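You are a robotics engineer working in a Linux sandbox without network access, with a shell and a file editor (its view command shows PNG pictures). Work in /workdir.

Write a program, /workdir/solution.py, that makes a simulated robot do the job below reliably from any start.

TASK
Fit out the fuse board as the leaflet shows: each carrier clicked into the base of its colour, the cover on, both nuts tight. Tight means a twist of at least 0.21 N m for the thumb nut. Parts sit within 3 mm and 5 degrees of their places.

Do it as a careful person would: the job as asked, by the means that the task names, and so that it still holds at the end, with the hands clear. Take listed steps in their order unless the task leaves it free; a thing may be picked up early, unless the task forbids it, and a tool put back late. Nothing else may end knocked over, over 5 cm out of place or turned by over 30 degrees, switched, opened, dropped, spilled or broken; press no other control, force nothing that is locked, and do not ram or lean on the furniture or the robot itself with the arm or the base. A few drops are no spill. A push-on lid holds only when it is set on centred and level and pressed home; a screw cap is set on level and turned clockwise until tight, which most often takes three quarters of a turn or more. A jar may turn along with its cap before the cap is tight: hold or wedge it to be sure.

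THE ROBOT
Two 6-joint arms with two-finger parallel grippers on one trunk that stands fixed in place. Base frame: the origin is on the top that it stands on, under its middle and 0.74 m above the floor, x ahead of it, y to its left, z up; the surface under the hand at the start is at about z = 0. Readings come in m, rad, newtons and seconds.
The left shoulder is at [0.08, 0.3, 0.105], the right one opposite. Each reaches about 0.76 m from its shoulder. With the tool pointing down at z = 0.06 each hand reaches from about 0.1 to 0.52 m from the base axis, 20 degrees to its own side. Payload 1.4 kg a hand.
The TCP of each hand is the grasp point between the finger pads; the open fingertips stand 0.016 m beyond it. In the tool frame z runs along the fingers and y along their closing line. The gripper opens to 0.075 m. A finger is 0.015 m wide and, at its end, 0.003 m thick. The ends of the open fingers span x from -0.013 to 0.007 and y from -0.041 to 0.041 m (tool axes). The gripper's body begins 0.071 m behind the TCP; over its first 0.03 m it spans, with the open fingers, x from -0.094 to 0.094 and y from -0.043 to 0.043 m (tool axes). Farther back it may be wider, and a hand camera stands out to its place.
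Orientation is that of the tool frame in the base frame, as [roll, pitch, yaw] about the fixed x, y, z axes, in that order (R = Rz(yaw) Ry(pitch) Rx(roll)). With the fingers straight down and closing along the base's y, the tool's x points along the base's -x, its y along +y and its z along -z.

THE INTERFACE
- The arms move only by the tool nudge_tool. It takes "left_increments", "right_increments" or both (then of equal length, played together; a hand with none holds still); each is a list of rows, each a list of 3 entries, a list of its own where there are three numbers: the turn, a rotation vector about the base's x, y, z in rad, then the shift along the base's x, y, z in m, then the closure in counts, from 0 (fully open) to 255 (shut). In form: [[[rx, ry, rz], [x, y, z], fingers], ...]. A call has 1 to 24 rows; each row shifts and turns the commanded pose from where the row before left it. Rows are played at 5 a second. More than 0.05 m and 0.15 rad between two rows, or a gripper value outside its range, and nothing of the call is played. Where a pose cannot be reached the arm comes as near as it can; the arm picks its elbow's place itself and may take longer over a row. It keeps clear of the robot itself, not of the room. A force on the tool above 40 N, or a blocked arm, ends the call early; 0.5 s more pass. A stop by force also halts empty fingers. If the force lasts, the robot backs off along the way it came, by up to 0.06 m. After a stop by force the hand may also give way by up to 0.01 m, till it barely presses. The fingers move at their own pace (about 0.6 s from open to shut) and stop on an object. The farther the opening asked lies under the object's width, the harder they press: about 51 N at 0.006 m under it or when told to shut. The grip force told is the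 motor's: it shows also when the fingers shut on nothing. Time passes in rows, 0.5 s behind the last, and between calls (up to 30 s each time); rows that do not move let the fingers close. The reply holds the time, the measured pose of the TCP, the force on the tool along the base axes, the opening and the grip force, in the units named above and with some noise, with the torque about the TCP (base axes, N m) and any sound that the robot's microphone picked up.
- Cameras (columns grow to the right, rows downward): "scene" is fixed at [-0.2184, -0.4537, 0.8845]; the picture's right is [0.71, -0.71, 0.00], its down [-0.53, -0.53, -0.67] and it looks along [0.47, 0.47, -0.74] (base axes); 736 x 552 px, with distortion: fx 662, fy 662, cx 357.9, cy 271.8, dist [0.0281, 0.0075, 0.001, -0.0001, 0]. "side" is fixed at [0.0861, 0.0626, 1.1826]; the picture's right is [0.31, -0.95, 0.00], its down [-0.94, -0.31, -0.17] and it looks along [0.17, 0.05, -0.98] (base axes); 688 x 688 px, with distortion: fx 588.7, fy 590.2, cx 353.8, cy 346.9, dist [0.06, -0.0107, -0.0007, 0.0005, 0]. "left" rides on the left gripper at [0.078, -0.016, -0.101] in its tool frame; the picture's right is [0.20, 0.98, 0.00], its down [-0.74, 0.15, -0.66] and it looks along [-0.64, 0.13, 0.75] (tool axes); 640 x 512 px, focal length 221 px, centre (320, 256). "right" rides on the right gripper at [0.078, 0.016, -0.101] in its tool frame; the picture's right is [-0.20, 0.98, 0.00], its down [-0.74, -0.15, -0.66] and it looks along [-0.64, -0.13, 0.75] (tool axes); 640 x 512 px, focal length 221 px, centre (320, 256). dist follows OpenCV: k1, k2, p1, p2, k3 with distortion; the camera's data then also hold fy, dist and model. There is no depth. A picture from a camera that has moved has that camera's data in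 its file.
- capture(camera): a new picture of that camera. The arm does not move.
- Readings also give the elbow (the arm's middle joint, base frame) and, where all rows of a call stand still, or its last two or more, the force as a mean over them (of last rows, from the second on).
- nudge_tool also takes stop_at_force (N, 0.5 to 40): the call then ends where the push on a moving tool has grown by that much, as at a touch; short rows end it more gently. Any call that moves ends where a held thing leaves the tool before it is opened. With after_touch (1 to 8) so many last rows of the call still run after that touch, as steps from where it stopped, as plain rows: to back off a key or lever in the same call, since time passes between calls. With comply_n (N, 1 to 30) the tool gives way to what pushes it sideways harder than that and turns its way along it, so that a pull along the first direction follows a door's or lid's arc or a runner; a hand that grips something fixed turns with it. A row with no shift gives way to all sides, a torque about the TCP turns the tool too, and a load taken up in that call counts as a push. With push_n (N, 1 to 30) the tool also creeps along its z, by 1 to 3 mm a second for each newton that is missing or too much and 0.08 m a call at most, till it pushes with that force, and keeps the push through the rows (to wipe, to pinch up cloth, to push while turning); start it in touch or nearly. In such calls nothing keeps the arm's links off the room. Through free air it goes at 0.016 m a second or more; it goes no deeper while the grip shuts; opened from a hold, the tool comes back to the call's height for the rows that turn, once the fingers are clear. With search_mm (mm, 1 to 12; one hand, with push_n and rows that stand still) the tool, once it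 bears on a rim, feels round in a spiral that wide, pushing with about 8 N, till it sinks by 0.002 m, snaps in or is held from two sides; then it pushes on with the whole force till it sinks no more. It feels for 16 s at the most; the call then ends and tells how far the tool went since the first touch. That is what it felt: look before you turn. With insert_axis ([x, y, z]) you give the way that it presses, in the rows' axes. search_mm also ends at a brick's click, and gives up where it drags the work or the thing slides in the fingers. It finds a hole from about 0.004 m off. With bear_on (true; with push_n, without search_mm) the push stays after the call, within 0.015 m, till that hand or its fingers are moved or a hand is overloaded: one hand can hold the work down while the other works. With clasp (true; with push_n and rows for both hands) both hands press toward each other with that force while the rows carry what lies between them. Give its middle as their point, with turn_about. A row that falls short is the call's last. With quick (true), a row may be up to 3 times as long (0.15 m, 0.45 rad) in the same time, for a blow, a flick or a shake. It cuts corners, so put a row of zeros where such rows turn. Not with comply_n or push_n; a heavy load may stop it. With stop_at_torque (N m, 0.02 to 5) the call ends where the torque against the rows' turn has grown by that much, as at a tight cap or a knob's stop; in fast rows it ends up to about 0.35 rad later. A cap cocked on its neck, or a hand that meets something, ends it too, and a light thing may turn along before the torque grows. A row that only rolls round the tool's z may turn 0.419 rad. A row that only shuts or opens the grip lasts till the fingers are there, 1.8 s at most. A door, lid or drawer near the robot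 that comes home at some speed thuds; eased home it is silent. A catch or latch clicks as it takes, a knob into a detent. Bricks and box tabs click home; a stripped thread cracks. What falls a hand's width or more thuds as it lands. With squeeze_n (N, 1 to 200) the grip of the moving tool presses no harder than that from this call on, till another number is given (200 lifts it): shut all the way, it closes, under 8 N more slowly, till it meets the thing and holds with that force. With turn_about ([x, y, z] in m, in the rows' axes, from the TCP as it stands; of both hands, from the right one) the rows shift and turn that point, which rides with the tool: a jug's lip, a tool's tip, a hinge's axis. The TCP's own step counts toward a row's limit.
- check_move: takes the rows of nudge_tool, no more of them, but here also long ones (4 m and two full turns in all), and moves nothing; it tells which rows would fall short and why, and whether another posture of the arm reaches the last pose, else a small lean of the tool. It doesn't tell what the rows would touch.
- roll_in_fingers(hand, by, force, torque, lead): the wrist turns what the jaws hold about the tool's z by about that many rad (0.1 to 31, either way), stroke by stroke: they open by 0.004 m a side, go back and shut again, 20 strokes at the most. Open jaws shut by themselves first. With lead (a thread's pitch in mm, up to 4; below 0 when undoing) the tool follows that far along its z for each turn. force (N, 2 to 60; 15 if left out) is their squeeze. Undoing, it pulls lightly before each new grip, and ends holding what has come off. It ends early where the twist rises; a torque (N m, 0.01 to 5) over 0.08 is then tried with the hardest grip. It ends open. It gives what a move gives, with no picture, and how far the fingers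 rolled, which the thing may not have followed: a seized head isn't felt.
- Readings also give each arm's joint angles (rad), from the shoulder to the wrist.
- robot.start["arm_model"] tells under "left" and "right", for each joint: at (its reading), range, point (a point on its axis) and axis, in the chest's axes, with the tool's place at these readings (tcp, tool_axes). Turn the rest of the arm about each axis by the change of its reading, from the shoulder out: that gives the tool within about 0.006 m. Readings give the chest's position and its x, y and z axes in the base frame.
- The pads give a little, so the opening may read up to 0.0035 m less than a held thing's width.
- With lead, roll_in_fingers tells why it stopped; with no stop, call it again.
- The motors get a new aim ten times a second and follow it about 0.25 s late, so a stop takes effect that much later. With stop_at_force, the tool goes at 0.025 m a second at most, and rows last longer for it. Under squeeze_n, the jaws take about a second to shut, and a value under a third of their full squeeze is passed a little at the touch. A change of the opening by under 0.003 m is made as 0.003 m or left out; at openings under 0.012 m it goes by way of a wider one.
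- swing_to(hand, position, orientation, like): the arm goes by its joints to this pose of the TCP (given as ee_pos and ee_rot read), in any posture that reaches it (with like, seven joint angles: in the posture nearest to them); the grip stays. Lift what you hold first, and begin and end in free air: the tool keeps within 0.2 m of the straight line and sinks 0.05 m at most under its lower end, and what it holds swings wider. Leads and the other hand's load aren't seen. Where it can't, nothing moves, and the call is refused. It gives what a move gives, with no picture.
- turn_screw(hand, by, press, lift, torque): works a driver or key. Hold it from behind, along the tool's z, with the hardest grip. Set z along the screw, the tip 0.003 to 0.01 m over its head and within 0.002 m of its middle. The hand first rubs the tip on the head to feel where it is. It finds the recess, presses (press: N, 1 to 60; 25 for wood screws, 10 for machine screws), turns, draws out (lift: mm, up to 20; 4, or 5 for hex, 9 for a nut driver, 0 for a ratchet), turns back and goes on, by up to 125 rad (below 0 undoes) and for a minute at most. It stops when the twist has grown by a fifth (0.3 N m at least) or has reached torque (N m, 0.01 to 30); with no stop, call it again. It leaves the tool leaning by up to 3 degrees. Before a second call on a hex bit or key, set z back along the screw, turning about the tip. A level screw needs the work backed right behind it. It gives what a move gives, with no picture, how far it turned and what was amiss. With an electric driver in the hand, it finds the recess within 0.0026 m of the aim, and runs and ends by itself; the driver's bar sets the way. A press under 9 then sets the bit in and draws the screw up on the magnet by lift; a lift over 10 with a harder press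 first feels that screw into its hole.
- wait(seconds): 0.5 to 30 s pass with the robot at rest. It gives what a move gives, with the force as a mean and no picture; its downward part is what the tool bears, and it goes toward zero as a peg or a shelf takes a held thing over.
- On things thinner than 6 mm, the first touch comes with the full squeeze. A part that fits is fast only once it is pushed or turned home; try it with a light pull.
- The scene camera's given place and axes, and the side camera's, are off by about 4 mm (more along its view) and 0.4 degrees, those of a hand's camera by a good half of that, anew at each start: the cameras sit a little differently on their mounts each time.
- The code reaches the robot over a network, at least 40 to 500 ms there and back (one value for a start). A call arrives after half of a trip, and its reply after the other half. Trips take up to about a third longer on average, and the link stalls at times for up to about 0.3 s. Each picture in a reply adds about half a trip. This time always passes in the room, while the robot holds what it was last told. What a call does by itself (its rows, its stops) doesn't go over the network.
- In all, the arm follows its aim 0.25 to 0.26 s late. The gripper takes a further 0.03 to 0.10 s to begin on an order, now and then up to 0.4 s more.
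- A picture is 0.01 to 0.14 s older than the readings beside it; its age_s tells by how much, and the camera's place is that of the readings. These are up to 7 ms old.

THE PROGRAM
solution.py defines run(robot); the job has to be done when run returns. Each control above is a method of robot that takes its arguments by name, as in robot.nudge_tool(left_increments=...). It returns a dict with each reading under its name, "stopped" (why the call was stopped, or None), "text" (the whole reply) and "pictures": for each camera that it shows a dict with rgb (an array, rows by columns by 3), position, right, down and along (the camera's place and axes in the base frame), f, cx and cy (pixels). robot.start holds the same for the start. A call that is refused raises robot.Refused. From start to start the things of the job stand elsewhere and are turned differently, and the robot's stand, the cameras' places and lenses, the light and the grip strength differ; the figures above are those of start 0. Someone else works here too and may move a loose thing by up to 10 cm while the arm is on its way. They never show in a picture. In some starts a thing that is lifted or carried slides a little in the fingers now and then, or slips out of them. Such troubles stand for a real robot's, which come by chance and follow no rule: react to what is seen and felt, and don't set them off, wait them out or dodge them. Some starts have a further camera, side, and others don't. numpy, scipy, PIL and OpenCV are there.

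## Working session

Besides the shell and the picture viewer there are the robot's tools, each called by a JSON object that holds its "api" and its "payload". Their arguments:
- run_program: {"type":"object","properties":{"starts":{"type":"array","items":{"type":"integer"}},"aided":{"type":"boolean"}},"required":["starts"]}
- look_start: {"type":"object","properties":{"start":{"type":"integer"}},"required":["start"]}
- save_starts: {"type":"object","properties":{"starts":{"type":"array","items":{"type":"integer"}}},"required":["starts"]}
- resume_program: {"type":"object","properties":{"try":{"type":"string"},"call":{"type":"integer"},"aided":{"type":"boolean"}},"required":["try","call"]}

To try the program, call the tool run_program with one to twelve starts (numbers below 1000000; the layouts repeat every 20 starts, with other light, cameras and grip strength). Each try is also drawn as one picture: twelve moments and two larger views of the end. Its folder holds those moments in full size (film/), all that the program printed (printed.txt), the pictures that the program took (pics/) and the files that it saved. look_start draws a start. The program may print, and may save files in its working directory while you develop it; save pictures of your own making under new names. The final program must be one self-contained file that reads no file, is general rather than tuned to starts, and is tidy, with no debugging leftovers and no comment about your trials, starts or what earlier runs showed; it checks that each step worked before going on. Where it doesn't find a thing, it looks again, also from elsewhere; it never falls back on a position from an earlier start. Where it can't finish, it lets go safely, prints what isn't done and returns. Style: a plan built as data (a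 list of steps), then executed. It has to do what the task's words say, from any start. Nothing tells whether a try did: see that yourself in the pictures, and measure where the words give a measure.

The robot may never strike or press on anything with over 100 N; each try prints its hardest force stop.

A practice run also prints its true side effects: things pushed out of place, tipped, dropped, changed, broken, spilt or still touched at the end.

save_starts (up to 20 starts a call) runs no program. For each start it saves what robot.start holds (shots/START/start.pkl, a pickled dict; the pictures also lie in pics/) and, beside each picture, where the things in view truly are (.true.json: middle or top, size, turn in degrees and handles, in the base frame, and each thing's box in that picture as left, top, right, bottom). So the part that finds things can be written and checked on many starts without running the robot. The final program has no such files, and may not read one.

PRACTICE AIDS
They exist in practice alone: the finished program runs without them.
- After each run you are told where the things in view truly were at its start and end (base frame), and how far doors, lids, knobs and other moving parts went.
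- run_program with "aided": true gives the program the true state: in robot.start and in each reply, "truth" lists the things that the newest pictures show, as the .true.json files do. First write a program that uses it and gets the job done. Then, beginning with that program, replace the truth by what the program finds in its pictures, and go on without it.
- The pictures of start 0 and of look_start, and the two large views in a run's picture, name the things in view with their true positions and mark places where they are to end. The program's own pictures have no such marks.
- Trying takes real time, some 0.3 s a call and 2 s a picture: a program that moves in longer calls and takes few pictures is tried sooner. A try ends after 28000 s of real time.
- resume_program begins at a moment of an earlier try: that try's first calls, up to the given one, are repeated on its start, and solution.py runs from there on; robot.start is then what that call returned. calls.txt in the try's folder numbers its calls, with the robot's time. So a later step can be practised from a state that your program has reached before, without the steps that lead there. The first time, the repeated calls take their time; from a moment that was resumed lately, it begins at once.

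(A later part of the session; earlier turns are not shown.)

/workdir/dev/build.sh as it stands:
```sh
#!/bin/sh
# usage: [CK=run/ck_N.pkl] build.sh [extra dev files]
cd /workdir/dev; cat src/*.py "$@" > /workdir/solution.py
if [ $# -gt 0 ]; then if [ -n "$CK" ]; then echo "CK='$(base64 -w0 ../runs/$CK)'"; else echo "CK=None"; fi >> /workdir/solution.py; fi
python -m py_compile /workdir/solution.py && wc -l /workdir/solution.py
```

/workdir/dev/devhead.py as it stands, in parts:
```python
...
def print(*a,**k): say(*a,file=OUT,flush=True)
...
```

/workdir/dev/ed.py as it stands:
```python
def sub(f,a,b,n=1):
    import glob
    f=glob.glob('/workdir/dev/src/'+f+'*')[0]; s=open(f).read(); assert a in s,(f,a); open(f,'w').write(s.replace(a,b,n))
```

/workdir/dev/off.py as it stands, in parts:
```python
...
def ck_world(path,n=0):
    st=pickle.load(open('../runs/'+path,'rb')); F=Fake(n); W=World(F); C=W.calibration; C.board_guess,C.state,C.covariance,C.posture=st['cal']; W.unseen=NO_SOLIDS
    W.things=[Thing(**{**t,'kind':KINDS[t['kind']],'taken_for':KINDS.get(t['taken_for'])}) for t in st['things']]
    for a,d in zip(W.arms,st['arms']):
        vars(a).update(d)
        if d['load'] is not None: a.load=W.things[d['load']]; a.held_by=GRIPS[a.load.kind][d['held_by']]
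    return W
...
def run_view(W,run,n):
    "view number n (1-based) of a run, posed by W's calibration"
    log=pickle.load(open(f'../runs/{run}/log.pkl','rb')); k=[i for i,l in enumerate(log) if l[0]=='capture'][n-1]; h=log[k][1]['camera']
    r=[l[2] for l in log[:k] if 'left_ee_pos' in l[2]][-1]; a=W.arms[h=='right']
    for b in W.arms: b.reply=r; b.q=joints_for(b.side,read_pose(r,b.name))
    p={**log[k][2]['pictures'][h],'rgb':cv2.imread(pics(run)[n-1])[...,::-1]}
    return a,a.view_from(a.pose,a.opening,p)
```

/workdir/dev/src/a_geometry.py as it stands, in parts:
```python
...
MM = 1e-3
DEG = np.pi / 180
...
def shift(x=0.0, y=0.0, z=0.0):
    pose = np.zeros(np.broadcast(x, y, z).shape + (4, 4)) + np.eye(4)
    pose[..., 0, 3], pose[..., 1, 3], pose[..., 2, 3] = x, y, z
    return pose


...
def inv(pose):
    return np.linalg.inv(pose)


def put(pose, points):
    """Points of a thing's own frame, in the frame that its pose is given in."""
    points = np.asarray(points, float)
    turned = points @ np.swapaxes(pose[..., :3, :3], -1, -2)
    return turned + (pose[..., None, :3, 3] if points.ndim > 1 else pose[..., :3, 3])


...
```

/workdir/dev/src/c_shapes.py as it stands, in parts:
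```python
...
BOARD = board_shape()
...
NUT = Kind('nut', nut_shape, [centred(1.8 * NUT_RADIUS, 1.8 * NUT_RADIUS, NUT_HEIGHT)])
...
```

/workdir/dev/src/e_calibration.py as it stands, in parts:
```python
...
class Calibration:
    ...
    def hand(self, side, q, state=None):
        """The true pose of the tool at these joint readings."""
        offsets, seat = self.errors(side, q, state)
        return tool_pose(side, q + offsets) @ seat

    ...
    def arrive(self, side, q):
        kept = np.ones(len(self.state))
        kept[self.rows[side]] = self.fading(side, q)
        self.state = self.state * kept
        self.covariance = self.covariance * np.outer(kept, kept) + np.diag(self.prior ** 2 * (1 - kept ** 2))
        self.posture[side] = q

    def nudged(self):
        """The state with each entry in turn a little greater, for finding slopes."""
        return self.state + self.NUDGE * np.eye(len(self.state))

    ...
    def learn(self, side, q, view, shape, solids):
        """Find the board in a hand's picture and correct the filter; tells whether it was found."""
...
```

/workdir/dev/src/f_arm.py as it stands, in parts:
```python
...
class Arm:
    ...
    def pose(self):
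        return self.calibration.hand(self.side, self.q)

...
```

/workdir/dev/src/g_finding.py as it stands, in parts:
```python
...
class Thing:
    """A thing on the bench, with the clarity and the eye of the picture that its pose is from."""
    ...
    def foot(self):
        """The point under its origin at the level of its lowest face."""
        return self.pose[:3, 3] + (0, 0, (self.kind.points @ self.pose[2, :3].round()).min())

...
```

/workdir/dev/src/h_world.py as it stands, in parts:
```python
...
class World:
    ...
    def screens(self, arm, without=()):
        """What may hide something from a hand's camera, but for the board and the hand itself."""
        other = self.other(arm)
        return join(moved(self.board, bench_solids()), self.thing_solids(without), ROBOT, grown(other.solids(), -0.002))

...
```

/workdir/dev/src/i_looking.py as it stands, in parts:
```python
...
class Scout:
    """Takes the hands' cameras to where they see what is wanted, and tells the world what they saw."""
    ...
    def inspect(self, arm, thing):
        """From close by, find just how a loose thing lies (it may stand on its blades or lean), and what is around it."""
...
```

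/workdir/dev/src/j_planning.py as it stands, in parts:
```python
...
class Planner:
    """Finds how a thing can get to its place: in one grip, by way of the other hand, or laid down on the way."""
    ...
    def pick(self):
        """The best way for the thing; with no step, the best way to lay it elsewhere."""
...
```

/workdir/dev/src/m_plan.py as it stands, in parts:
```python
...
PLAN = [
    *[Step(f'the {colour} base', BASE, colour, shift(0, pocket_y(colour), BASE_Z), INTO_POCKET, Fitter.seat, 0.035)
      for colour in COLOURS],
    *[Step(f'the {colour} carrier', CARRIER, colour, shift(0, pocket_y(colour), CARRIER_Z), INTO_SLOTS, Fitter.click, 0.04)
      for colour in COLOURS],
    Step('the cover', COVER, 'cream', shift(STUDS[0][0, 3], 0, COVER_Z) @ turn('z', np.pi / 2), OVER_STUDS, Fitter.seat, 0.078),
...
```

```bash
cd /workdir/dev; cat src/k_handling.py src/l_fitting.py
```

```text
# ---------------------------------------------------------------------------- taking things and laying them down

class Hands:
    """Takes things, passes them from hand to hand and lays them down."""
    TOUCH = 15

    def __init__(self, world, scout):
        self.world, self.scout = world, scout
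        self.mishaps = []

    def readings(self, arm, tool):
        return self.world.calibration.readings_for(arm.side, tool)

    def fetch(self, step):
        """Get the step's thing into a hand that can fit it, and tell which."""
        while self.world.time < self.world.deadline:
            arm = next((arm for arm in self.world.arms if arm.load), None)
            if arm is None:
                self.take(step)
            elif self.go_on(arm, step):
                return arm
        raise Trouble('it could not be taken')

    def take(self, step):
        thing = self.scout.find(step.kind, step.colour)
        pick = Planner(self.world, thing, step, self.mishaps).pick()
        if pick.ease < Planner.LEAST:
            self.make_room(thing)
        else:
            self.pick_up(thing, pick, lambda: self.scout.find(step.kind, step.colour) is thing)

    def go_on(self, arm, step):
        """Tell whether a hand can fit what it holds; if not, pass that on or lay it down."""
        thing, grip = arm.load, replace(arm.held_by, tool=inv(arm.hold))
        planner = Planner(self.world, thing, step if (thing.kind, thing.colour) == (step.kind, step.colour) else None)
        ease, hand_over = planner.onward(arm, grip) if planner.step and arm.tries < 3 else (0, None)
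        if ease and not hand_over:
            ease = min(ease, planner.fitting_eases(arm, grip.tool, grip.width).max())
        arm.tries += 1
        if ease < Planner.GOOD:
            other_ease, spot = planner.laying(arm, grip)
            if planner.rather(other_ease, ease):
                self.put_down(arm, spot)
                return False
        if hand_over:
            self.hand_over(arm, hand_over)
        return not hand_over

    def recover(self):
        """After a trouble: note what has left the fingers, and get the hands clear."""
        for arm in self.world.arms:
            arm.call('wait', seconds=0.5)
            if arm.load and not arm.holds_on:
                self.world.lose(arm.load)
                arm.load = None
            with contextlib.suppress(Trouble):
                arm.find_aim()
                if self.world.room(arm, arm.q, self.world.scenery(arm), arm.opening, arm.load_balls()) < 0.012:
                    arm.lift(0.025)

    def make_room(self, thing):
        """There is no way to take a thing: move its nearest neighbour that can be moved, or else look again."""
        near = [(distances(thing.middle, other.solids), other) for other in self.world.things
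                if other.loose and other.kind in GRIPS and other is not thing]
        for distance, other in sorted(near, key=first):
            pick = Planner(self.world, other, mishaps=self.mishaps).pick() if distance < 0.07 else Pick(0)
            if pick.ease >= Planner.LEAST:
                return self.pick_up(other, pick)
        self.mishaps.clear()
        self.scout.look_at(thing.middle[None], 0.22, subject=thing)

    def pick_up(self, thing, pick, still_wanted=lambda: True):
        """Take a thing off the bench, unless a close look shows that the plan was wrong."""
        arm, grip, planned = pick.arm, pick.grip, (thing.kind, thing.pose)
        way = way_in(grip.leaning(pick.lean), grip.up)
        self.mishaps.append((arm, thing.pose @ way[0]))
        self.scout.bring(arm, self.readings(arm, thing.pose @ way[-1]))
        arm.grip(pick.opening)
        self.scout.inspect(arm, thing)
        planner = Planner(self.world, thing)
        q, reach = planner.reach(arm, thing.pose @ way)
        space, opening = planner.opening_for(arm, q, grip) if reach > 0 else (0, None)
        if still_wanted() and thing.kind is planned[0] and gap(planned[1], thing.pose)[1] < 0.4 and space > pick.ease / 3:
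            arm.grip(opening)
            self.close_in(arm, thing, grip, pick.lean)
            arm.lift(0.03)
            self.scout.measure_hold(arm, self.scout.glance(arm))
        self.mishaps.pop()

    def close_in(self, arm, thing, grip, lean=0):
        """From where the hand first looks, bring the fingers round a thing and shut them."""
        tool = grip.leaning(lean)
        arm.move(thing.pose @ along(0.028 * grip.up) @ tool, pace=0.012)
        hand = arm.pose
        view = self.scout.glance(arm)
        thing.pose = arm.pose @ inv(hand) @ thing.pose
        if not self.scout.locate(view, thing, self.scout.hiding(arm, thing)):
            if thing.loose:
                self.world.lose(thing)
            raise Trouble(f'the {thing} is not where it was')
        start, goal = thing.pose @ along(0.024 * grip.up) @ tool, thing.pose @ tool
        arm.settle(start, 1.5 * MM, 2)
        try:
            arm.move(goal, pace=0.006, stop_at_force=self.TOUCH)
            arm.settle(goal, 1.5 * MM, 2)
            if gap(arm.pose, goal)[0] > 0.006:
                raise Trouble(f'the fingers do not get round the {thing}')
            arm.grip(0)
            if abs(arm.opening + 0.001 - grip.width) > 0.004:
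                arm.grip(min(grip.width + 0.012, FULL_OPENING))
                raise Trouble(f'the fingers did not shut on the {thing}')
        except Trouble:
            arm.find_aim()
            arm.move(start, pace=0.008)
            raise
        arm.load, arm.hold, arm.held_by, thing.loose = thing, inv(arm.pose) @ thing.pose, grip, False
        arm.tries = 0

    def hand_over(self, giver, plan):
        world, thing, taker, grip = self.world, giver.load, plan.taker, plan.grip
        self.scout.bring(giver, self.readings(giver, plan.pose @ inv(giver.hold)))
        self.scout.measure_hold(giver, self.scout.glance(giver))
        giver.settle(plan.pose @ inv(giver.hold), 3 * MM, 1)
        taker.grip(plan.opening)
        world.travel(taker, self.readings(taker, thing.pose @ way_in(grip.tool, grip.up)[-1]))
        view = self.scout.glance(taker)
        if not self.scout.locate(view, thing, self.scout.hiding(taker, thing), 6, 2.5):
            raise Trouble(f'the {thing} is not seen in the other hand')
        self.close_in(taker, thing, grip)
        self.let_go(giver, 0.02)
        giver.move(giver.pose @ shift(z=-0.05), pace=0.012)
        self.scout.measure_hold(taker, self.scout.glance(taker))

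    def let_go(self, arm, by):
        width, arm.load = arm.held_by.width, None
        arm.grip(min(width + by, FULL_OPENING))

    def put_down(self, arm, pose=None):
        """Lay the load down on the bench, at this pose or else at any free one."""
        thing = arm.load
        if pose is None:
            _, pose = Planner(self.world, thing).laying(arm, replace(arm.held_by, tool=inv(arm.hold)))
        if pose is None:
            raise Trouble(f'there is no place for the {thing}')
        self.scout.bring(arm, self.readings(arm, shift(z=0.04) @ pose @ inv(arm.hold)))
        with contextlib.suppress(Trouble):
            self.scout.measure_hold(arm, self.scout.glance(arm))
        arm.follow(arm.straight_to(shift(z=-0.002) @ pose @ inv(arm.hold), 0.006), stop_at_force=self.TOUCH)
        arm.find_aim()
        self.let_go(arm, 0.012)
        thing.pose, thing.loose, thing.clarity = pose, True, 1.0
        arm.lift(0.04)


# ---------------------------------------------------------------------------- fitting things to the board

@dataclass
class Entry:
    """How a thing is worked into its place, one corner first; that may be mirrored in y.

    A move gives that corner's offset from its own place (mm), the thing's tilt toward the corner, along x and
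    along y (degrees), the push toward the corner (N) and a number of rows. The first move is in free air; if it is
    the only one, the robot feels for the way in by itself. The thing is in once it is less than `sunk` over its
    place; else it is tried again, at the next of the shifts (mm).
    """
    corner: tuple
    moves: list
    sunk: float
    shifts: list


class Fitter:
    """Sets held things into their places on the board."""

    def __init__(self, world, scout, hands):
        self.world, self.scout, self.hands = world, scout, hands

    def tool_for(self, arm, place, height=0.0):
        """The tool's pose with its load this high over a place on the board."""
        return self.world.board @ shift(z=height) @ place @ inv(arm.hold)

    def sight(self, arm):
        """One picture gives both the board and the load."""
        self.scout.measure_hold(arm, self.scout.glance(arm))

    def offset(self, thing, place):
        """How far a thing is from a place on the board: across, above, and by which angle."""
        off = inv(self.world.board @ place) @ thing.pose
        return norm(off[:2, 3]), off[2, 3], gap(np.eye(4), off)[1]

    def hover(self, arm, step):
        """Bring the load over its place, the way round that suits the arm, and tell that place."""
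        eases = Planner(self.world, arm.load, step).fitting_eases(arm, inv(arm.hold), arm.held_by.width)
        if eases.max() < Planner.LEAST:
            raise Trouble('it cannot be fitted as it is held')
        place = step.place @ step.turns[eases.argmax()]
        self.scout.bring(arm, self.hands.readings(arm, self.tool_for(arm, place, step.hover)))
        self.sight(arm)
        arm.settle(self.tool_for(arm, place, step.hover), 3 * MM, 2)
        return place

    def line_up(self, arm, place):
        """Hold the load at this place, in free air."""
        arm.settle(self.tool_for(arm, place, 0.003), 2 * MM, 2)
        self.sight(arm)
        arm.settle(self.tool_for(arm, place))

    def work_in(self, arm, place, entry):
        """The hand leans toward its own side, unless a post stands there."""
        by_post = arm.side * place[1, 3] > 2 * POCKET_PITCH
        corner = np.multiply(entry.corner, (1, -arm.side if by_post else arm.side, 1))
        toward, stages, board = np.copysign(1, corner), [], self.world.board
        for offset, tilts, push, rows in entry.moves:
            point = place[:3, 3] + corner + toward * offset * MM
            tilt = turn('y', toward[0] * tilts[0] * DEG) @ turn('x', -toward[1] * tilts[1] * DEG)
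            pose = along(point) @ tilt @ along(-corner - place[:3, 3]) @ place
            if rows:
                at = point if any(tilts) else put(pose, corner * (0, 0, 1))
                stages.append((self.tool_for(arm, pose), board[:3, :3] @ (toward * push), put(board, at), rows))
            else:
                self.line_up(arm, pose)
        if not stages:
            arm.send([arm.aim] * 2, push_n=5, search_mm=4, insert_axis=[0, 0, -1])
        elif not arm.press(stages):
            raise Trouble('the hand was stopped')

    def enter(self, step):
        """Get the step's thing well into its place; tell the hand that holds it, and the place."""
        arm = self.hands.fetch(step)
        place = self.hover(arm, step)
        for x, y in step.entry.shifts:
            self.work_in(arm, shift(x * MM, y * MM) @ place, step.entry)
            if not arm.holds_on:
                raise Trouble('it has left the fingers')
            across, above, _ = self.offset(arm.load, place)
            near = across < 0.0095
            if near and above < step.entry.sunk:
                return arm, place
            arm.relax()
            if near:
                arm.lift(0.008)
            else:
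                arm.lift(max(step.hover - above, 0.008))
                place = self.hover(arm, step)
        raise Trouble('it does not go in')

    def push_down(self, arm, place, force):
        """Push the load home where it is, and ease off again."""
        tool = shift(z=-self.offset(arm.load, place)[1]) @ arm.pose
        point = arm.load.pose[:3, 3]
        arm.press([(tool, (0, 0, -push), point, rows) for push, rows in ((force, 5), (force, 2), (2, 4))])

    def leave(self, arm, step, place):
        """Let go of the load and rise."""
        thing = arm.load
        arm.relax()
        self.hands.let_go(arm, 0.005)
        thing.pose, self.world.fitted[step] = self.world.board @ place, (arm, thing, place)
        arm.lift(0.03)

    def confirm(self, step):
        """See that a thing sits where it was left; if no look bears that out, the step is to be done again."""
        arm, thing, place = self.world.fitted[step]
        for again in range(4):
            view = self.scout.look_at(thing.middle[None], 0.17, [arm], thing) if again else self.scout.glance(arm)
            thing.pose = self.world.board @ place
            seen = self.scout.locate(view, thing, self.scout.hiding(arm, thing), 2, 2)
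            across, above, angle = self.offset(thing, place)
            if seen and across < 0.005 and above < (0.006 if step.entry else 0.0035) and angle < 5 * DEG:
                thing.pose = self.world.board @ place
                return
        del self.world.fitted[step]
        thing.loose = step.entry is not None
        if thing.loose and not seen:
            self.world.lose(thing)
        raise Trouble('it does not sit right')

    def seat(self, step):
        arm, place = self.enter(step)
        self.leave(arm, step, place)

    def click(self, step):
        arm, place = self.enter(step)
        arm.heard = ''
        for force in (22, 26, 30):
            if 'snap' not in arm.heard:
                self.push_down(arm, place, force)
        if 'snap' not in arm.heard:
            raise Trouble('it does not click')
        self.leave(arm, step, place)

    def widest_stroke(self, nut, step):
        """The arm that turns a nut farthest in one stroke, its tool's pose on the nut, and the angle to either side."""
        planner, offers = Planner(self.world, nut, step), []
        for arm, grip in itertools.product(self.world.arms, planner.grips):
            if grip.face[0, 0] == 1 and grip.pitch > 0:
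                eases = planner.fitting_eases(arm, grip.tool, grip.width + 0.01)
                for count in range(1, 5):
                    least = np.min([np.roll(eases, k) for k in range(-count, count + 1)], 0)
                    merit = least.max() * (count + 3) / 7 - 0.8 * abs(grip.pitch - 24 * DEG)
                    offers.append((merit, arm, step.turns[least.argmax()] @ grip.tool, count * 2 * np.pi / len(eases)))
        return max(offers, key=first)[1:]

    def tighten(self, step):
        """Turn a nut down stroke by stroke: briskly till it resists, then slowly till it has twice stood the full twist."""
        world, width = self.world, 2 * NUT_RADIUS
        seating = min(world.fitted, key=lambda earlier: gap(earlier.place, step.place)[0])
        _, nut, _ = world.fitted[seating]
        arm, tool, sweep = self.widest_stroke(nut, step)

        def pose_at(angle):
            return world.board @ step.place @ shift(z=0.0015) @ turn('z', angle) @ tool

        def arc(start, end, pace):
            return self.hands.readings(arm, pose_at(np.linspace(start, end, int(abs(end - start) / pace) + 2)[1:]))

        self.scout.bring(arm, self.hands.readings(arm, shift(z=0.03) @ pose_at(0)))
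        arm.grip(width + 0.014)
        self.scout.glance(arm)
        arm.move(pose_at(0), pace=0.006, stop_at_force=self.hands.TOUCH)
        angle, stops, strokes = 0, 0, [(8 * DEG, 0.15), (2.5 * DEG, 0.26), (2.5 * DEG, 0.26)]
        for _ in range(70):
            pace, torque = strokes[stops]
            arm.run_free(arc(angle, sweep, 8 * DEG))
            arm.settle(pose_at(sweep), 2.5 * MM, 2)
            arm.grip(0)
            gripped = abs(arm.opening + 0.001 - width) < 0.004
            stopped = gripped and not arm.follow(arc(sweep, max(-sweep, sweep - 22 * pace), pace), stop_at_torque=torque)
            angle, stops = heading(arm.pose @ inv(pose_at(0))), stops + 1 if stopped else 0
            arm.grip(width + 0.014)
            arm.find_aim()
            if not gripped or stops == len(strokes):
                break
        if stops == len(strokes):
            world.fitted[step] = arm, nut, step.place
        arm.lift(0.03)
        if step not in world.fitted:
            self.confirm(seating)
            raise Trouble('it does not get tight')
```

```bash
cd /workdir/dev; cat src/m_plan.py src/n_run.py src/h_world.py
```

```text
# ---------------------------------------------------------------------------- the plan

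@dataclass(eq=False)
class Step:
    """A thing, its place on the board and how it is fitted; how high it hovers first, and the ways round it may sit."""
    name: str
    kind: Kind
    colour: str
    place: np.ndarray
    entry: Entry
    action: callable
    hover: float
    turns: np.ndarray = field(default_factory=lambda: HALF_TURNS)

    def places(self, world):
        return world.board @ self.place @ self.turns


BASE_Z = 0.044
CARRIER_Z = BASE_Z + (BASE_SIZE[2] + CARRIER_SIZE[2]) / 2
COVER_Z = 0.0425
NUT_Z = COVER_Z + HOOD[2][1] + NUT_HEIGHT / 2
THREAD = 0.0055

INTO_POCKET = Entry(BASE_SIZE / 2 * (-1, 1, -1), [
    ((-3.5, -3.5, -13), (8, 8), (0, 0, 0), 0),
    ((-3.5, -3.5, -6), (8, 8), (0, 0, 1.5), 3),
    ((0, 0, -7), (8, 8), (4, 4, 2), 4),
    ((0, 0, -4), (8, 0), (3, 3, 4), 4),
    ((0, 0, -1), (0, 0), (3, 1, 5), 4),
    ((0, 0, 0), (0, 0), (0, 0, 10), 3),
    ((0, 0, 0), (0, 0), (0, 0, 3), 2),
], 0.003, [(0, 0), (2, 0), (-2, 0), (0, 0)])

INTO_SLOTS = Entry((0, BLADE_SIZE[1] / 2, -CARRIER_SIZE[2] / 2 - BLADE_SIZE[2]), [
    ((0, -2.5, -17), (0, 8), (0, 0, 0), 0),
    ((0, -2.5, -10), (0, 8), (0, 0, 2), 3),
    ((0, 0, -9), (0, 8), (0, 2.5, 3), 3),
    ((0, 0, -7), (0, 0), (0, 1.5, 5), 3),
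    ((0, 0, -6), (0, 0), (0, 0, 6), 1),
], 0.0105, [(0, 0), (-1.5, 0), (1.5, 0), (0, 0), (-3, 0), (3, 0)])

OVER_STUDS = Entry((0, HOLE_X, -1e-6), [
    ((0, 0, -25), (0, 0), (0, 0, 0), 0),
], 0.004, [(0, 0), (0, 0), (2, 0), (-2, 0), (0, 2), (0, -2)])

ONTO_STUD = Entry((0, 0, -NUT_HEIGHT / 2), [
    ((0, 0, -16), (0, 0), (0, 0, 0), 0),
], 0.005, [(0, 0), (0, 0), (-3, 0), (3, 0), (0, 3), (0, -3)])

PLAN = [
    *[Step(f'the {colour} base', BASE, colour, shift(0, pocket_y(colour), BASE_Z), INTO_POCKET, Fitter.seat, 0.035)
      for colour in COLOURS],
    *[Step(f'the {colour} carrier', CARRIER, colour, shift(0, pocket_y(colour), CARRIER_Z), INTO_SLOTS, Fitter.click, 0.04)
      for colour in COLOURS],
    Step('the cover', COVER, 'cream', shift(STUDS[0][0, 3], 0, COVER_Z) @ turn('z', np.pi / 2), OVER_STUDS, Fitter.seat, 0.078),
    *[Step(f'the {side} nut', NUT, 'brass', stud @ shift(z=NUT_Z + THREAD), ONTO_STUD, Fitter.seat, 0.03, ALL_ROUND)
      for side, stud in zip(SIDES, STUDS)],
    *[Step(f'tightening the {side} nut', NUT, 'brass', stud @ shift(z=NUT_Z), None, Fitter.tighten, 0.03, ALL_ROUND)
      for side, stud in zip(SIDES, STUDS)],
]


# ---------------------------------------------------------------------------- doing the job

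class Job:
    ATTEMPTS = 15
    PATIENCE = 1200

    def __init__(self, world):
        self.world, self.scout = world, Scout(world)
        self.hands = Hands(world, self.scout)
        self.fitter = Fitter(world, self.scout, self.hands)

    def attempt(self, name, action, *arguments):
        """Do something, again and again if it goes wrong, but not for ever; tells whether it was done."""
        self.world.deadline = self.world.time + self.PATIENCE
        for _ in range(self.ATTEMPTS):
            try:
                action(*arguments)
                return True
            except (Trouble, self.world.robot.Refused) as trouble:
                print(f'{name}: {trouble}')
                self.hands.recover()
            if self.world.time > self.world.deadline:
                break
        return False

    def look_over(self):
        self.scout.lock_on()
        self.scout.survey()
        self.scout.survey(self.world.is_complete)

    def fit(self, step):
        """Do a step and check it; before that, any earlier one that has come undone."""
        for due in [earlier for earlier in PLAN[:PLAN.index(step)] if earlier not in self.world.fitted] + [step]:
            if due not in self.world.fitted:
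                due.action(self.fitter, due)
            self.fitter.confirm(due)

    def stand_back(self):
        for arm in self.world.arms:
            if arm.load:
                self.hands.put_down(arm)
            self.scout.park(arm)


def run(robot):
    job, left = Job(World(robot)), list(PLAN)
    if job.attempt('looking over the bench', job.look_over):
        while left and job.attempt(left[0].name, job.fit, left[0]):
            left.pop(0)
    job.attempt('standing back', job.stand_back)
    print('Not done: ' + ', '.join(step.name for step in left) if left else 'The fuse board is fitted out.')


# ---------------------------------------------------------------------------- the bench as it is known

class World:
    """The arms, the board and the things that have been seen; it knows where there is room."""
    BEFORE_LOOKING = join(box((0.13, 1), (-1, 1), (0, 0.07)), box((0.52, 1), (-1, 1), (0, 1)))
    BODY_ROOM = 0.018
    TRAVEL_ROOMS = 0.025, 0.016, 0.01

    def __init__(self, robot):
        self.robot = robot
        self.calibration = Calibration()
        self.arms = [Arm(robot, name, self.calibration) for name in SIDES]
        self.things, self.eyes, self.lost_at, self.fitted = [], [], [], {}
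        self.unseen = self.BEFORE_LOOKING[:1]
        self.random = np.random.default_rng(0)
        self.deadline = np.inf

    @property
    def time(self):
        return max(arm.reply['t'] for arm in self.arms)

    @property
    def board(self):
        return self.calibration.board()

    def other(self, arm):
        return self.arms[self.arms[0] is arm]

    def fixed_solids(self):
        if self.calibration.board_guess is None:
            return self.BEFORE_LOOKING
        return moved(self.board, join(BOARD.solids, bench_solids()))

    def thing_solids(self, without=()):
        return join(*[thing.solids for thing in self.things if thing not in without])

    def scenery(self, arm, without=()):
        """All that an arm could run into, but for the arms, its own load and the table."""
        plate, column = foot_solids(-arm.side)
        robot = join([plate], grown(join([column], MAST), self.BODY_ROOM))
        return join(self.fixed_solids(), self.unseen, self.thing_solids([arm.load, *without]), robot)

    def obstacles(self, arm, without=(), other_q=None):
        return join(self.scenery(arm, without), self.other(arm).solids(other_q))

    def screens(self, arm, without=()):
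        """What may hide something from a hand's camera, but for the board and the hand itself."""
        other = self.other(arm)
        return join(moved(self.board, bench_solids()), self.thing_solids(without), ROBOT, grown(other.solids(), -0.002))

    def resting_places(self, supports):
        """Points on the bench and on these things where a loose thing may lie."""
        bench = grid((-0.02, 0.75), self.board[1, 3] + np.array([-0.64, 0.64]), 0.005)
        bench = bench[distances(put(inv(self.board), bench), box(*PANEL[:2], (-1, 1))) > 0]
        return np.concatenate([bench, *[top_of(thing.pose, *thing.kind.boxes[0]) for thing in supports]])

    def is_complete(self):
        """Whether all things of the job are known."""
        colours = [thing.colour for thing in self.things]
        return {'cream', 'dark'} <= set(colours) and all(colours.count(colour) >= 2 for colour in (*COLOURS, 'brass'))

    def notice(self, view, screens):
        """Bring the list of things up to date with a picture: the big ones first, as they hide small ones."""
        eye = view.pose[:3, 3]
        self.eyes.append(eye)
        for wanted in ([(HOLDER, 'dark'), (COVER, 'cream')], [(NUT, 'brass')] + [(BODY, colour) for colour in COLOURS]):
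            sought = [thing for thing in self.things if thing.loose and thing.colour in [colour for _, colour in wanted]]
            firm = [thing.solids for thing in self.things
                    if not thing.loose or thing.kind in (HOLDER, COVER) and thing not in sought]
            solids = join(screens, moved(self.board, BOARD.solids), *firm)
            places = self.resting_places([thing for thing in self.things if thing.kind is HOLDER and thing not in sought])
            seen = [self.enter(sighting, view, solids)
                    for sighting in sightings(view, wanted, places[norm(places - eye, axis=1) < 0.6], solids)]
            for thing in sought:
                if thing not in seen and thing in self.things:
                    self.miss(thing, view, join(solids, self.thing_solids([thing])))

    def notice_on_board(self, view, kind, colour):
        """List what a picture shows of this kind and colour, lying on the board or on what is fitted to it."""
        fitted = [thing for _, thing, _ in self.fitted.values()]
        solids = join(self.fixed_solids(), *[thing.solids for thing in fitted])
        places = np.concatenate([top_of(self.board, *PANEL), *[top_of(thing.pose, *thing.kind.boxes[0]) for thing in fitted]])
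        for sighting in sightings(view, [(kind, colour)], places, solids):
            self.enter(sighting, view, solids)

    def enter(self, sighting, view, solids):
        """List a sighting, as a thing that is known already or as a new one."""
        single = sighting.kind in (COVER, HOLDER)
        rivals = [thing for thing in self.things if thing.loose and (
            thing.kind is sighting.kind if single else norm(thing.middle - sighting.middle) < 0.028)]
        thing = next((thing for thing in rivals if thing.colour == sighting.colour), sighting)
        thing.seen_at(sighting.pose, view, solids)
        if thing is sighting and any(rival.clarity > thing.clarity for rival in rivals):
            return None
        self.things = [thing] + [other for other in self.things if other not in rivals and not (
            single and other.loose and hidden(other.eye, other.middle[None], thing.solids)[0])]
        return thing

    def miss(self, thing, view, solids):
        """A picture that should show a thing does not: doubt it if its edges are gone, strike it out if its colour is too."""
        clarity = thing.clarity_in(view, solids)
        if clarity > min(0.5, 0.7 * thing.clarity) and view.shows(ring(thing.middle, 0.03)).all():
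            found = thing.fit_in(view, solids, 4, 2, 1, 4)
            if found.support < 0.72:
                thing.clarity *= 0.7
                if found.colour < 0.3 or thing.clarity < 0.2:
                    self.things.remove(thing)

    def lose(self, thing):
        """Strike out a thing that is gone, and note where to look for it first."""
        if thing in self.things:
            self.things.remove(thing)
        self.lost_at = [thing.middle * (1, 1, 0) + (0, 0, 0.03)] * 3

    def room(self, arm, q, solids, opening, load=NO_BALLS):
        """How near the arm, its hand and the balls of a load come to anything, at these joint readings."""
        offsets, seat = self.calibration.errors(arm.side, q)
        links = link_poses(arm.side, q + offsets)
        hand = put_balls(links[-1] @ seat, np.r_[hand_balls(arm.side, round(opening / MM)), load])
        balls = np.concatenate([hand, arm_balls(arm.side, q + offsets)], -2)
        return np.minimum.reduce([clearance(balls, join(solids, TABLE)), clearance(hand, foot_solids(arm.side, plate=0.05)),
                                  clearance(put_balls(inv(links[1]), hand), UPPER_ARM)])

    def route(self, arm, goal, solids, wanted_room):
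        """Postures to pass on the way to these joint readings: the shortest free way among random ones, if any."""
        def room(q):
            return self.room(arm, q, solids, arm.opening, arm.load_balls())

        def free(a, b):
            path = np.linspace(a, b, int(abs(b - a).max() / 0.04) + 3)
            tips = tool_pose(arm.side, path)[:, :3, 3]
            needed = [end_room - MM + 10 * wanted_room * norm(tips - tip, axis=1) for end_room, tip in zip(end_rooms, end_tips)]
            needed = np.minimum(np.minimum(*needed), wanted_room)
            return all((room(path[k::3]) >= needed[k::3]).all() for k in (1, 2, 0))

        ends = np.array([arm.q, goal])
        end_rooms, end_tips = room(ends), tool_pose(arm.side, ends)[:, :3, 3]
        if free(*ends):
            return [goal]
        rises = shift(z=np.array([[0.025], [0.05], [0.08], [0.12]]))
        tools = tool_pose(arm.side, np.linspace(*ends, 4))
        raised = joints_for(arm.side, np.r_[rises @ tools, tools @ inv(rises)]).reshape(-1, 6)
        scattered = self.random.uniform(ends.min(0), ends.max(0), (80, 6)) + self.random.normal(0, 0.25, (80, 6))
        scattered[::2, 1:4] = self.random.normal((-0.1, 1.6, 1.1), 0.25, (40, 3))
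        stops = np.r_[raised, scattered, self.random.normal(ends, 0.2, (30, 2, 6)).reshape(-1, 6)]
        stops = stops[slack(stops) > 0.03]
        stops = np.r_[ends, stops[room(stops) > 0.6 * wanted_room]]
        places = np.c_[stops, 8 * tool_pose(arm.side, stops)[:, :3, 3]]
        cost, checked = norm(places[:, None] - places, axis=2) + 0.5, set()
        for _ in range(200):
            way, before = [0], dijkstra(cost, indices=1, return_predecessors=True)[1]
            while way[-1] != 1 and before[way[-1]] >= 0:
                way.append(before[way[-1]])
            if way[-1] != 1:
                break
            for leg in zip(way, way[1:]):
                if leg not in checked and not free(*stops[list(leg)]):
                    cost[leg] = cost[leg[::-1]] = np.inf
                    break
                checked.add(leg)
            else:
                return list(stops[way[1:]])
        return []

    def travel(self, arm, goal):
        """Take an arm, and what it holds, through free air to these joint readings."""
        if slack(goal) < -0.02:
            raise Trouble('a pose is out of reach')
        arm.find_aim()
        routes = (self.route(arm, goal, self.obstacles(arm), room) for room in self.TRAVEL_ROOMS)
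        stops = next(filter(None, routes), None)
        if not stops:
            raise Trouble('there is no free way')
        for stop in stops:
            arm.glide(stop)
```

```bash
cd /workdir/dev; cat src/g_finding.py; ls ../runs | tail -30; ls ../runs/040_start263 | head -30
```

```text
# ---------------------------------------------------------------------------- finding things

def grid(xs, ys, step):
    x, y = np.meshgrid(np.arange(*xs, step), np.arange(*ys, step))
    return np.c_[x.ravel(), y.ravel(), np.zeros(x.size)]


def ring(middle, radius):
    return middle + np.c_[circle(radius, 8), np.zeros(8)]


def top_of(pose, xs, ys, zs):
    """Points all over the top of a box."""
    return put(pose, grid(xs, ys, 0.005) + (0, 0, zs[1]))


def likely_poses(view, shape, places, turns, solids, apart, count):
    """The poses that lay the shape's spots best on its colour: its coloured middle over one of the
    places, turned in one of these ways. They come with their ratings, the best first."""
    spots = shape.spots[np.random.default_rng(0).permutation(len(shape.spots))[:120]]
    inside = spots[:, 3] > 0
    weights = np.where(inside, 1 / inside.sum(), -1 / max((~inside).sum(), 1))
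    middles = put(turns, shape.middle)
    colour = cv2.GaussianBlur(view.colour_maps[shape.colour], (0, 0), 1.0)
    raised = places + (0, 0, middles[:, 2].mean())
    coloured = sample(cv2.dilate(colour, None), view.pixels(raised)) > 0.5
    places = places[coloured][view.shows(raised[coloured], solids)]
    if not len(places):
        return []
    poses = shift(*(places[:, None] - middles * (1, 1, 0)).T) @ turns[:, None]
    ratings = np.array([sample(colour, view.project(put(inv(view.pose) @ row, spots[:, :3]))) @ weights for row in poses])
    best_turn, best = ratings.argmax(0), ratings.max(0)
    found = []
    while len(found) < count and best.max() > 0.25:
        k = best.argmax()
        found.append((best[k], poses[best_turn[k], k]))
        best[norm(places - places[k], axis=1) < apart] = 0
    return found


def find_board(view, solids):
    """The board's likeliest fit in a picture, wherever it stands before the robot."""
    turns = turn('z', np.arange(-45, 46, 3) * DEG)
    guesses = likely_poses(view, BOARD, grid((0.2, 0.7), (-0.5, 0.5), 0.008), turns, solids, 0.03, 6)
    fits = [fit(view, BOARD, pose, spread(10, (2, 2, 3)), solids) for _, pose in guesses]
    return max(fits, key=lambda found: found.support * min(found.count, 200) * found.colour, default=Fit(np.eye(4)))


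QUARTER_TURNS = turn('x', np.arange(4) * 90 * DEG)


def mark_votes(view, pose, solids):
    """How well a picture bears out that a block is a base or a carrier, at each quarter turn about its length."""
    votes = np.zeros((2, 4))
    for (row, kind), quarters in itertools.product(enumerate((BASE, CARRIER)), range(4)):
        shape = kind.shape(None)
        found = fit(view, shape, pose @ QUARTER_TURNS[quarters], spread(1.5, 1.5), solids, search=False)
        marks = trace(view, replace(kind.marks, solids=shape.solids), found.pose, solids)
        if len(marks.points):
            offsets, strength = view.nearest_edges(marks.pixels, marks.normals, 1.5)
            votes[row, quarters] = (np.clip(strength / 0.18, 0, 1) * np.exp(-offsets ** 2) - 0.35).sum()
    return votes


@dataclass(eq=False)
class Thing:
    """A thing on the bench, with the clarity and the eye of the picture that its pose is from."""
    kind: Kind
    colour: str
    pose: np.ndarray
    clarity: float = 0.0
    eye: np.ndarray = None
    votes: np.ndarray = field(default_factory=lambda: np.zeros((2, 4)))
    taken_for: Kind = None
    loose: bool = True

    def __str__(self):
        return f'{self.colour} {self.kind.name}' if self.is_block else self.kind.name

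    @property
    def is_block(self):
        return self.colour in COLOURS

    @property
    def shape(self):
        return self.kind.shape(self.colour)

    @property
    def solids(self):
        return moved(self.pose, self.kind.solids)

    @property
    def middle(self):
        return put(self.pose, self.shape.middle)

    @property
    def foot(self):
        """The point under its origin at the level of its lowest face."""
        return self.pose[:3, 3] + (0, 0, (self.kind.points @ self.pose[2, :3].round()).min())

    def clarity_in(self, view, solids):
        shown = view.shows(put(self.pose, self.shape.coloured), solids).mean()
        return shown ** 3 * 0.2 / max(norm(self.middle - view.pose[:3, 3]), 0.2)

    def fit_in(self, view, solids, across_mm, up_mm, tilt_deg, turn_deg, shape=None):
        doubt = spread((across_mm, across_mm, up_mm), (tilt_deg, tilt_deg, 0.01 if self.kind is NUT else turn_deg))
        return fit(view, shape or self.shape, self.pose, respread(doubt, shift(*-self.pose[:3, 3]) @ self.pose), solids)

    def chances(self):
        """For a block, its votes with what is usual: a base mostly stands and a carrier mostly lies."""
        ups = (self.pose @ QUARTER_TURNS)[:, 2, 2]
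        return self.votes + 4 * np.array([ups > 0.7, abs(ups) < 0.7])

    def lead_as(self, kind):
        as_base, as_carrier = self.chances().max(1)
        return (as_base - as_carrier) * {BASE: 1, CARRIER: -1}.get(kind, 0)

    @property
    def lead(self):
        return np.diff(np.sort(self.chances().ravel()))[-1] if self.is_block else np.inf

    def decide(self):
        chances = self.chances() + 1000 * np.array([[self.taken_for is BASE], [self.taken_for is CARRIER]])
        row, quarters = np.unravel_index(chances.argmax(), (2, 4))
        self.kind, self.pose = (BASE, CARRIER)[row], self.pose @ QUARTER_TURNS[quarters]
        self.votes = np.roll(self.votes, -quarters, 1)

    def seen_at(self, pose, view, solids):
        """Take in a sighting: its pose unless a clearer one is known, and what it tells of a block's kind."""
        if self.is_block:
            alike = pose @ np.r_[QUARTER_TURNS, turn('z', np.pi) @ QUARTER_TURNS]
            pose = alike[gap(self.pose, alike)[1].argmin()]
        clarity = replace(self, pose=pose).clarity_in(view, solids)
        if clarity > 0.8 * self.clarity or norm(pose[:3, 3] - self.pose[:3, 3]) > 0.015 / clarity:
            self.pose, self.clarity, self.eye = pose, clarity, view.pose[:3, 3]
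        if self.is_block and self.lead < 25:
            self.votes = self.votes + mark_votes(view, pose, solids)
            self.decide()


def convincing(found, kind, expected=False):
    """Whether a fit is good enough; where a thing is expected, shade and glare may take the colour from it."""
    support, count, colour, support_if_expected = {
        NUT: (0.5, 18, 0.4, 0.64), COVER: (0.68, 200, 0.4, 0.52), HOLDER: (0.7, 100, 0.5, 0.7)}.get(kind, (0.58, 25, 0.5, 0.58))
    by_edges = expected and found.support > support_if_expected
    return found.count > count and (by_edges or found.support > support and found.colour > colour)


def sightings(view, wanted, places, solids):
    """The things of these kinds and colours that a picture shows, resting on these places."""
    found, things, eye = [], [], view.pose[:3, 3]
    for kind, colour in wanted:
        rest = shift(z=-kind.points[:, 2].min())
        turns = rest[None] if kind is NUT else turn('z', np.arange(0, 180, 10) * DEG) @ rest
        for rating, pose in likely_poses(view, kind.shape(colour), places, turns, solids, 0.025, 9 if kind is COVER else 4):
            thing = Thing(kind, colour, pose)
            if rating > 0.38 and thing.clarity_in(view, solids) > 0.25:
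                laid = thing.fit_in(view, solids, 4, 1.8, 0.7, 6)
                if convincing(laid, kind):
                    resting = shift(z=pose[2, 3] - laid.pose[2, 3]) @ laid.pose
                    found.append((laid.support + 0.5 * laid.colour, replace(thing, pose=resting)))
    for _, thing in sorted(found, key=lambda sighting: -sighting[0]):
        behind = eye + 1.2 * (thing.middle - eye)
        if not hidden(eye, behind[None], grown(join(*[other.solids for other in things]), 0.003))[0]:
            things.append(thing)
    return things
036_start233
036_start234
036_start236
036_start237
036_start238
036_start239
037_start240
037_start242
037_start245
037_start246
037_start247
037_start248
037_start250
037_start253
037_start255
037_start256
038_start0
039_start0
040_start242
040_start261
040_start263
040_start264
040_start265
040_start267
040_start269
040_start270
040_start273
040_start275
040_start277
040_start279
calls.txt
ck_109.pkl
ck_124.pkl
ck_136.pkl
ck_150.pkl
ck_183.pkl
ck_197.pkl
ck_211.pkl
ck_226.pkl
ck_258.pkl
ck_272.pkl
ck_300.pkl
ck_313.pkl
ck_364.pkl
ck_381.pkl
ck_427.pkl
ck_445.pkl
ck_496.pkl
ck_514.pkl
ck_568.pkl
ck_586.pkl
ck_600.pkl
ck_615.pkl
ck_647.pkl
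ck_66.pkl
ck_664.pkl
ck_768.pkl
ck_785.pkl
ck_81.pkl
ck_94.pkl
```

```bash
cd /workdir/dev; cp -r src src_bak5; python - <<'E'
from ed import sub
sub('e_','''        """A point that was seen here may lie on the bench; if that is likely, correct the filter by it."""
        seen, noise = put(inv(self.hand(side, q)), point), 2 * MM
''','''        """Correct the filter by a point that was seen here, if it likely lies on the bench or seems to lie under it."""
        seen, noise = put(inv(self.hand(side, q)), point), (1 if point[2] < -0.004 else 2) * MM
''')
sub('e_','''        if point[2] ** 2 < 2.5 ** 2 * (slopes @ self.covariance @ slopes.T + noise ** 2):''','''        if point[2] < 2.5 * np.sqrt(slopes @ self.covariance @ slopes.T + noise ** 2):''')
sub('i_','''            if abs(thing.pose[2, :3]).max() > np.cos(5 * DEG):
''','''            if abs(thing.pose[2, :3]).max() > np.cos(5 * DEG) or thing.foot[2] < 0:
''')
sub('i_','''                thing.pose, view.pose = arm.pose @ inv(hand) @ [thing.pose, view.pose]
''','''                thing.pose, view.pose = arm.pose @ inv(hand) @ [thing.pose, view.pose]
                thing.pose = shift(z=max(-thing.foot[2] - 0.002, 0)) @ thing.pose
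''')
sub('k_','''        self.mishaps.clear()
''','''        self.mishaps.clear()
        thing.clarity = min(thing.clarity, 0.5)
''')
E
./build.sh
cat > y8.py <<'E'
exec(open('off.py').read())
run='040_start263'; W=ck_world(run+'/ck_785.pkl'); C=W.calibration
t=Thing(NUT,'brass',shift(.146,-.38,.008)); W.things.append(t)
a,v=run_view(W,run,194); S=Scout(W); S.glance=lambda arm:v
print(a.name,a.q.round(2),a.pose[:3,3].round(3))
ll=C.learn_level
def l2(side,q,p):
    seen=put(inv(C.hand(side,q)),p); sl=(put(C.hand(side,q,C.nudged()),seen)[None,:,2]-p[2])/C.NUDGE; print('level',p.round(4),'sigma',np.sqrt(sl@C.covariance@sl.T)); ll(side,q,p); print('after',put(C.hand(side,q),seen))
C.learn_level=l2
C.arrive(a.side,a.q)
S.inspect(a,t); print(t.pose.round(3))
p=Planner(W,t,PLAN[-3]).pick(); print(p.ease,p.arm and p.arm.name)
E
python y8.py; grep -n "nut" ../runs/040_start263/out.txt | tail -40 | cut -c1-220
```

```text
2310 /workdir/solution.py
right [-1.18 -0.46  2.05  1.27 -0.    0.  ] [ 0.117 -0.454  0.153]
level [ 0.1461 -0.3798  0.001 ] sigma [[0.001]]
after [ 0.146  -0.3797  0.0008]
[[ 1.    -0.     0.021  0.146]
 [ 0.     1.     0.    -0.38 ]
 [-0.021 -0.     1.     0.009]
 [ 0.     0.     0.     1.   ]]
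0.302144751219769 right
238:== the right nut t=2558 call 785 cpu 1461
239:  pick nut [ 0.146 -0.38   0.008] rs-18:0.34
240:  pick nut [ 0.145 -0.381 -0.005] NONE
241:  pick nut [ 0.145 -0.381 -0.005] NONE
242:  pick nut [ 0.145 -0.381 -0.005] NONE
243:  pick nut [ 0.145 -0.381 -0.005] NONE
244:  pick nut [ 0.145 -0.381 -0.005] NONE
245:  pick nut [ 0.145 -0.381 -0.005] NONE
246:  pick nut [ 0.145 -0.381 -0.005] NONE
247:  pick nut [ 0.145 -0.381 -0.005] NONE
248:  pick nut [ 0.145 -0.381 -0.005] NONE
249:  pick nut [ 0.145 -0.381 -0.005] NONE
250:  pick nut [ 0.145 -0.38   0.008] rs-18:0.33
251:  pick nut [ 0.146 -0.381 -0.005] NONE
252:  pick nut [ 0.146 -0.381 -0.005] NONE
253:  pick nut [ 0.146 -0.381 -0.005] NONE
254:  pick nut [ 0.146 -0.381 -0.005] NONE
255:  pick nut [ 0.146 -0.381 -0.005] NONE
256:  pick nut [ 0.146 -0.381 -0.005] NONE
257:  pick nut [ 0.146 -0.381 -0.005] NONE
258:  pick nut [ 0.146 -0.381 -0.005] NONE
259:  pick nut [ 0.146 -0.381 -0.005] NONE
260:  pick nut [ 0.146 -0.381 -0.005] NONE
261:  pick nut [ 0.146 -0.381 -0.005] NONE
262:  pick nut [ 0.146 -0.381 -0.005] NONE
263:  pick nut [ 0.146 -0.381 -0.005] NONE
264:  pick nut [ 0.147 -0.38   0.008] rs-18:0.35
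265:  pick nut [ 0.145 -0.381 -0.005] NONE
266:  pick nut [ 0.145 -0.381 -0.005] NONE
267:  pick nut [ 0.145 -0.381 -0.005] NONE
268:  pick nut [ 0.146 -0.379  0.008] rs-18:0.34
269:  pick nut [ 0.145 -0.381 -0.006] NONE
270:  pick nut [ 0.145 -0.381 -0.006] NONE
271:  pick nut [ 0.145 -0.381 -0.006] NONE
272:  pick nut [ 0.145 -0.381 -0.006] NONE
273:  pick nut [ 0.145 -0.381 -0.006] NONE
274:  pick nut [ 0.145 -0.381 -0.006] NONE
275:  pick nut [ 0.145 -0.381 -0.006] NONE
276:!!the right nut: it could not be taken
278:END ['the right nut'] cpu 2513.473283467
```

```bash
cd /workdir/dev; sed -n 780,830p ../runs/040_start263/calls.txt | cut -c1-110 | grep -n capture; grep -c capture <(head -785 ../runs/040_start263/calls.txt); cat > y9.py <<'E'
exec(open('off.py').read())
run='040_start263'
for n in range(190,200):
    W=ck_world(run+'/ck_785.pkl'); C=W.calibration
    t=Thing(NUT,'brass',shift(.146,-.38,.008)); W.things.append(t)
    a,v=run_view(W,run,n); S=Scout(W)
    p0=a.pose.copy()
    bf=C.learn(a.side,a.q,v,BOARD,W.screens(a))
    S.glance=lambda arm:v
    print(n,a.name,a.q.round(2),p0[:3,3].round(3),a.pose[:3,3].round(3),bf,v.pose[:3,3].round(3))
    ll=C.learn_level
    def l2(side,q,p):
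        seen=put(inv(C.hand(side,q)),p); sl=(put(C.hand(side,q,C.nudged()),seen)[None,:,2]-p[2])/C.NUDGE; print('   level',p.round(4),'sigma',np.sqrt(sl@C.covariance@sl.T)); ll(side,q,p); print('   after',put(C.hand(side,q),seen))
    C.learn_level=l2
    try: S.inspect(a,t); print('   ',t.pose[:3,3].round(3),t.pose[2,:3].round(2))
    except Trouble as e: print('   ',e)
E
python y9.py
```

```text
6:785 2558.1 s capture
12:791 2571.8 s capture
15:794 2581.6 s capture
18:797 2617.7 s capture
20:799 2650.8 s capture
23:802 2687.9 s capture
26:805 2723.0 s capture
29:808 2758.3 s capture
31:810 2793.7 s capture
33:812 2828.0 s capture
35:814 2857.3 s capture
38:817 2892.5 s capture
40:819 2925.8 s capture
46:825 2941.9 s capture
49:828 2951.6 s capture
193
190 left [-0.91  0.51  1.51  1.05  0.49  1.28] [ 0.268 -0.058  0.045] [ 0.268 -0.057  0.044] True [0.329 0.041 0.093]
    the nut is not where it was
191 left [-0.53  0.67  0.9   1.14  0.11  0.24] [0.48  0.022 0.142] [0.479 0.021 0.142] True [0.392 0.095 0.19 ]
    the nut is not where it was
192 left [-0.53  0.68  0.94  1.09  0.12  0.23] [0.483 0.02  0.13 ] [0.483 0.02  0.129] True [0.395 0.093 0.178]
    the nut is not where it was
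193 left [-0.51  0.51  1.2   0.84  0.18  0.26] [0.486 0.019 0.148] [0.486 0.019 0.148] True [0.396 0.1   0.176]
    the nut is not where it was
194 right [-1.18 -0.46  2.05  1.27 -0.    0.  ] [ 0.117 -0.454  0.153] [ 0.117 -0.454  0.153] False [ 0.098 -0.352  0.232]
   level [ 0.1461 -0.3798  0.001 ] sigma [[0.001]]
   after [ 0.146  -0.3797  0.0008]
    [ 0.146 -0.38   0.009] [-0.02 -0.    1.  ]
195 right [-0.97 -0.08  2.13  1.36 -0.09  0.28] [ 0.153 -0.397  0.092] [ 0.153 -0.397  0.092] False [ 0.158 -0.349  0.213]
   level [ 0.1449 -0.3809 -0.0145] sigma [[0.001]]
   after [ 0.146  -0.3812 -0.0074]
    [ 0.146 -0.381  0.006] [-0.02 -0.05  1.  ]
196 right [-0.92 -0.35  2.17  1.11 -0.29 -1.  ] [ 0.183 -0.455  0.104] [ 0.183 -0.456  0.104] True [ 0.073 -0.448  0.173]
   level [ 0.1476 -0.3793  0.002 ] sigma [[0.0006]]
   after [ 0.1477 -0.3793  0.0018]
    [ 0.148 -0.379  0.01 ] [-0.  0.  1.]
197 right [-0.22 -0.1   1.99  1.25  0.05 -0.95] [ 0.251 -0.397  0.109] [ 0.253 -0.397  0.11 ] True [ 0.184 -0.431  0.215]
   level [ 0.146  -0.3743 -0.0135] sigma [[0.0007]]
   after [ 0.1441 -0.3751 -0.0094]
    [ 0.144 -0.375  0.006] [ 0.01 -0.01  1.  ]
198 right [-0.25 -0.52  2.27  1.23  0.48  0.91] [ 0.183 -0.385  0.111] [ 0.183 -0.385  0.111] False [ 0.174 -0.265  0.161]
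   level [ 0.147  -0.3807  0.0007] sigma [[0.0011]]
   after [ 0.1469 -0.3806  0.0005]
    [ 0.147 -0.381  0.009] [-0.   -0.02  1.  ]
199 right [-0.86 -0.49  2.17  1.15 -0.02 -0.31] [ 0.156 -0.437  0.125] [ 0.156 -0.437  0.125] False [ 0.083 -0.362  0.202]
   level [ 0.1468 -0.379   0.0001] sigma [[0.0011]]
   after [ 0.1468 -0.379   0.0001]
    [ 0.147 -0.379  0.008] [-0.02 -0.02  1.  ]
```

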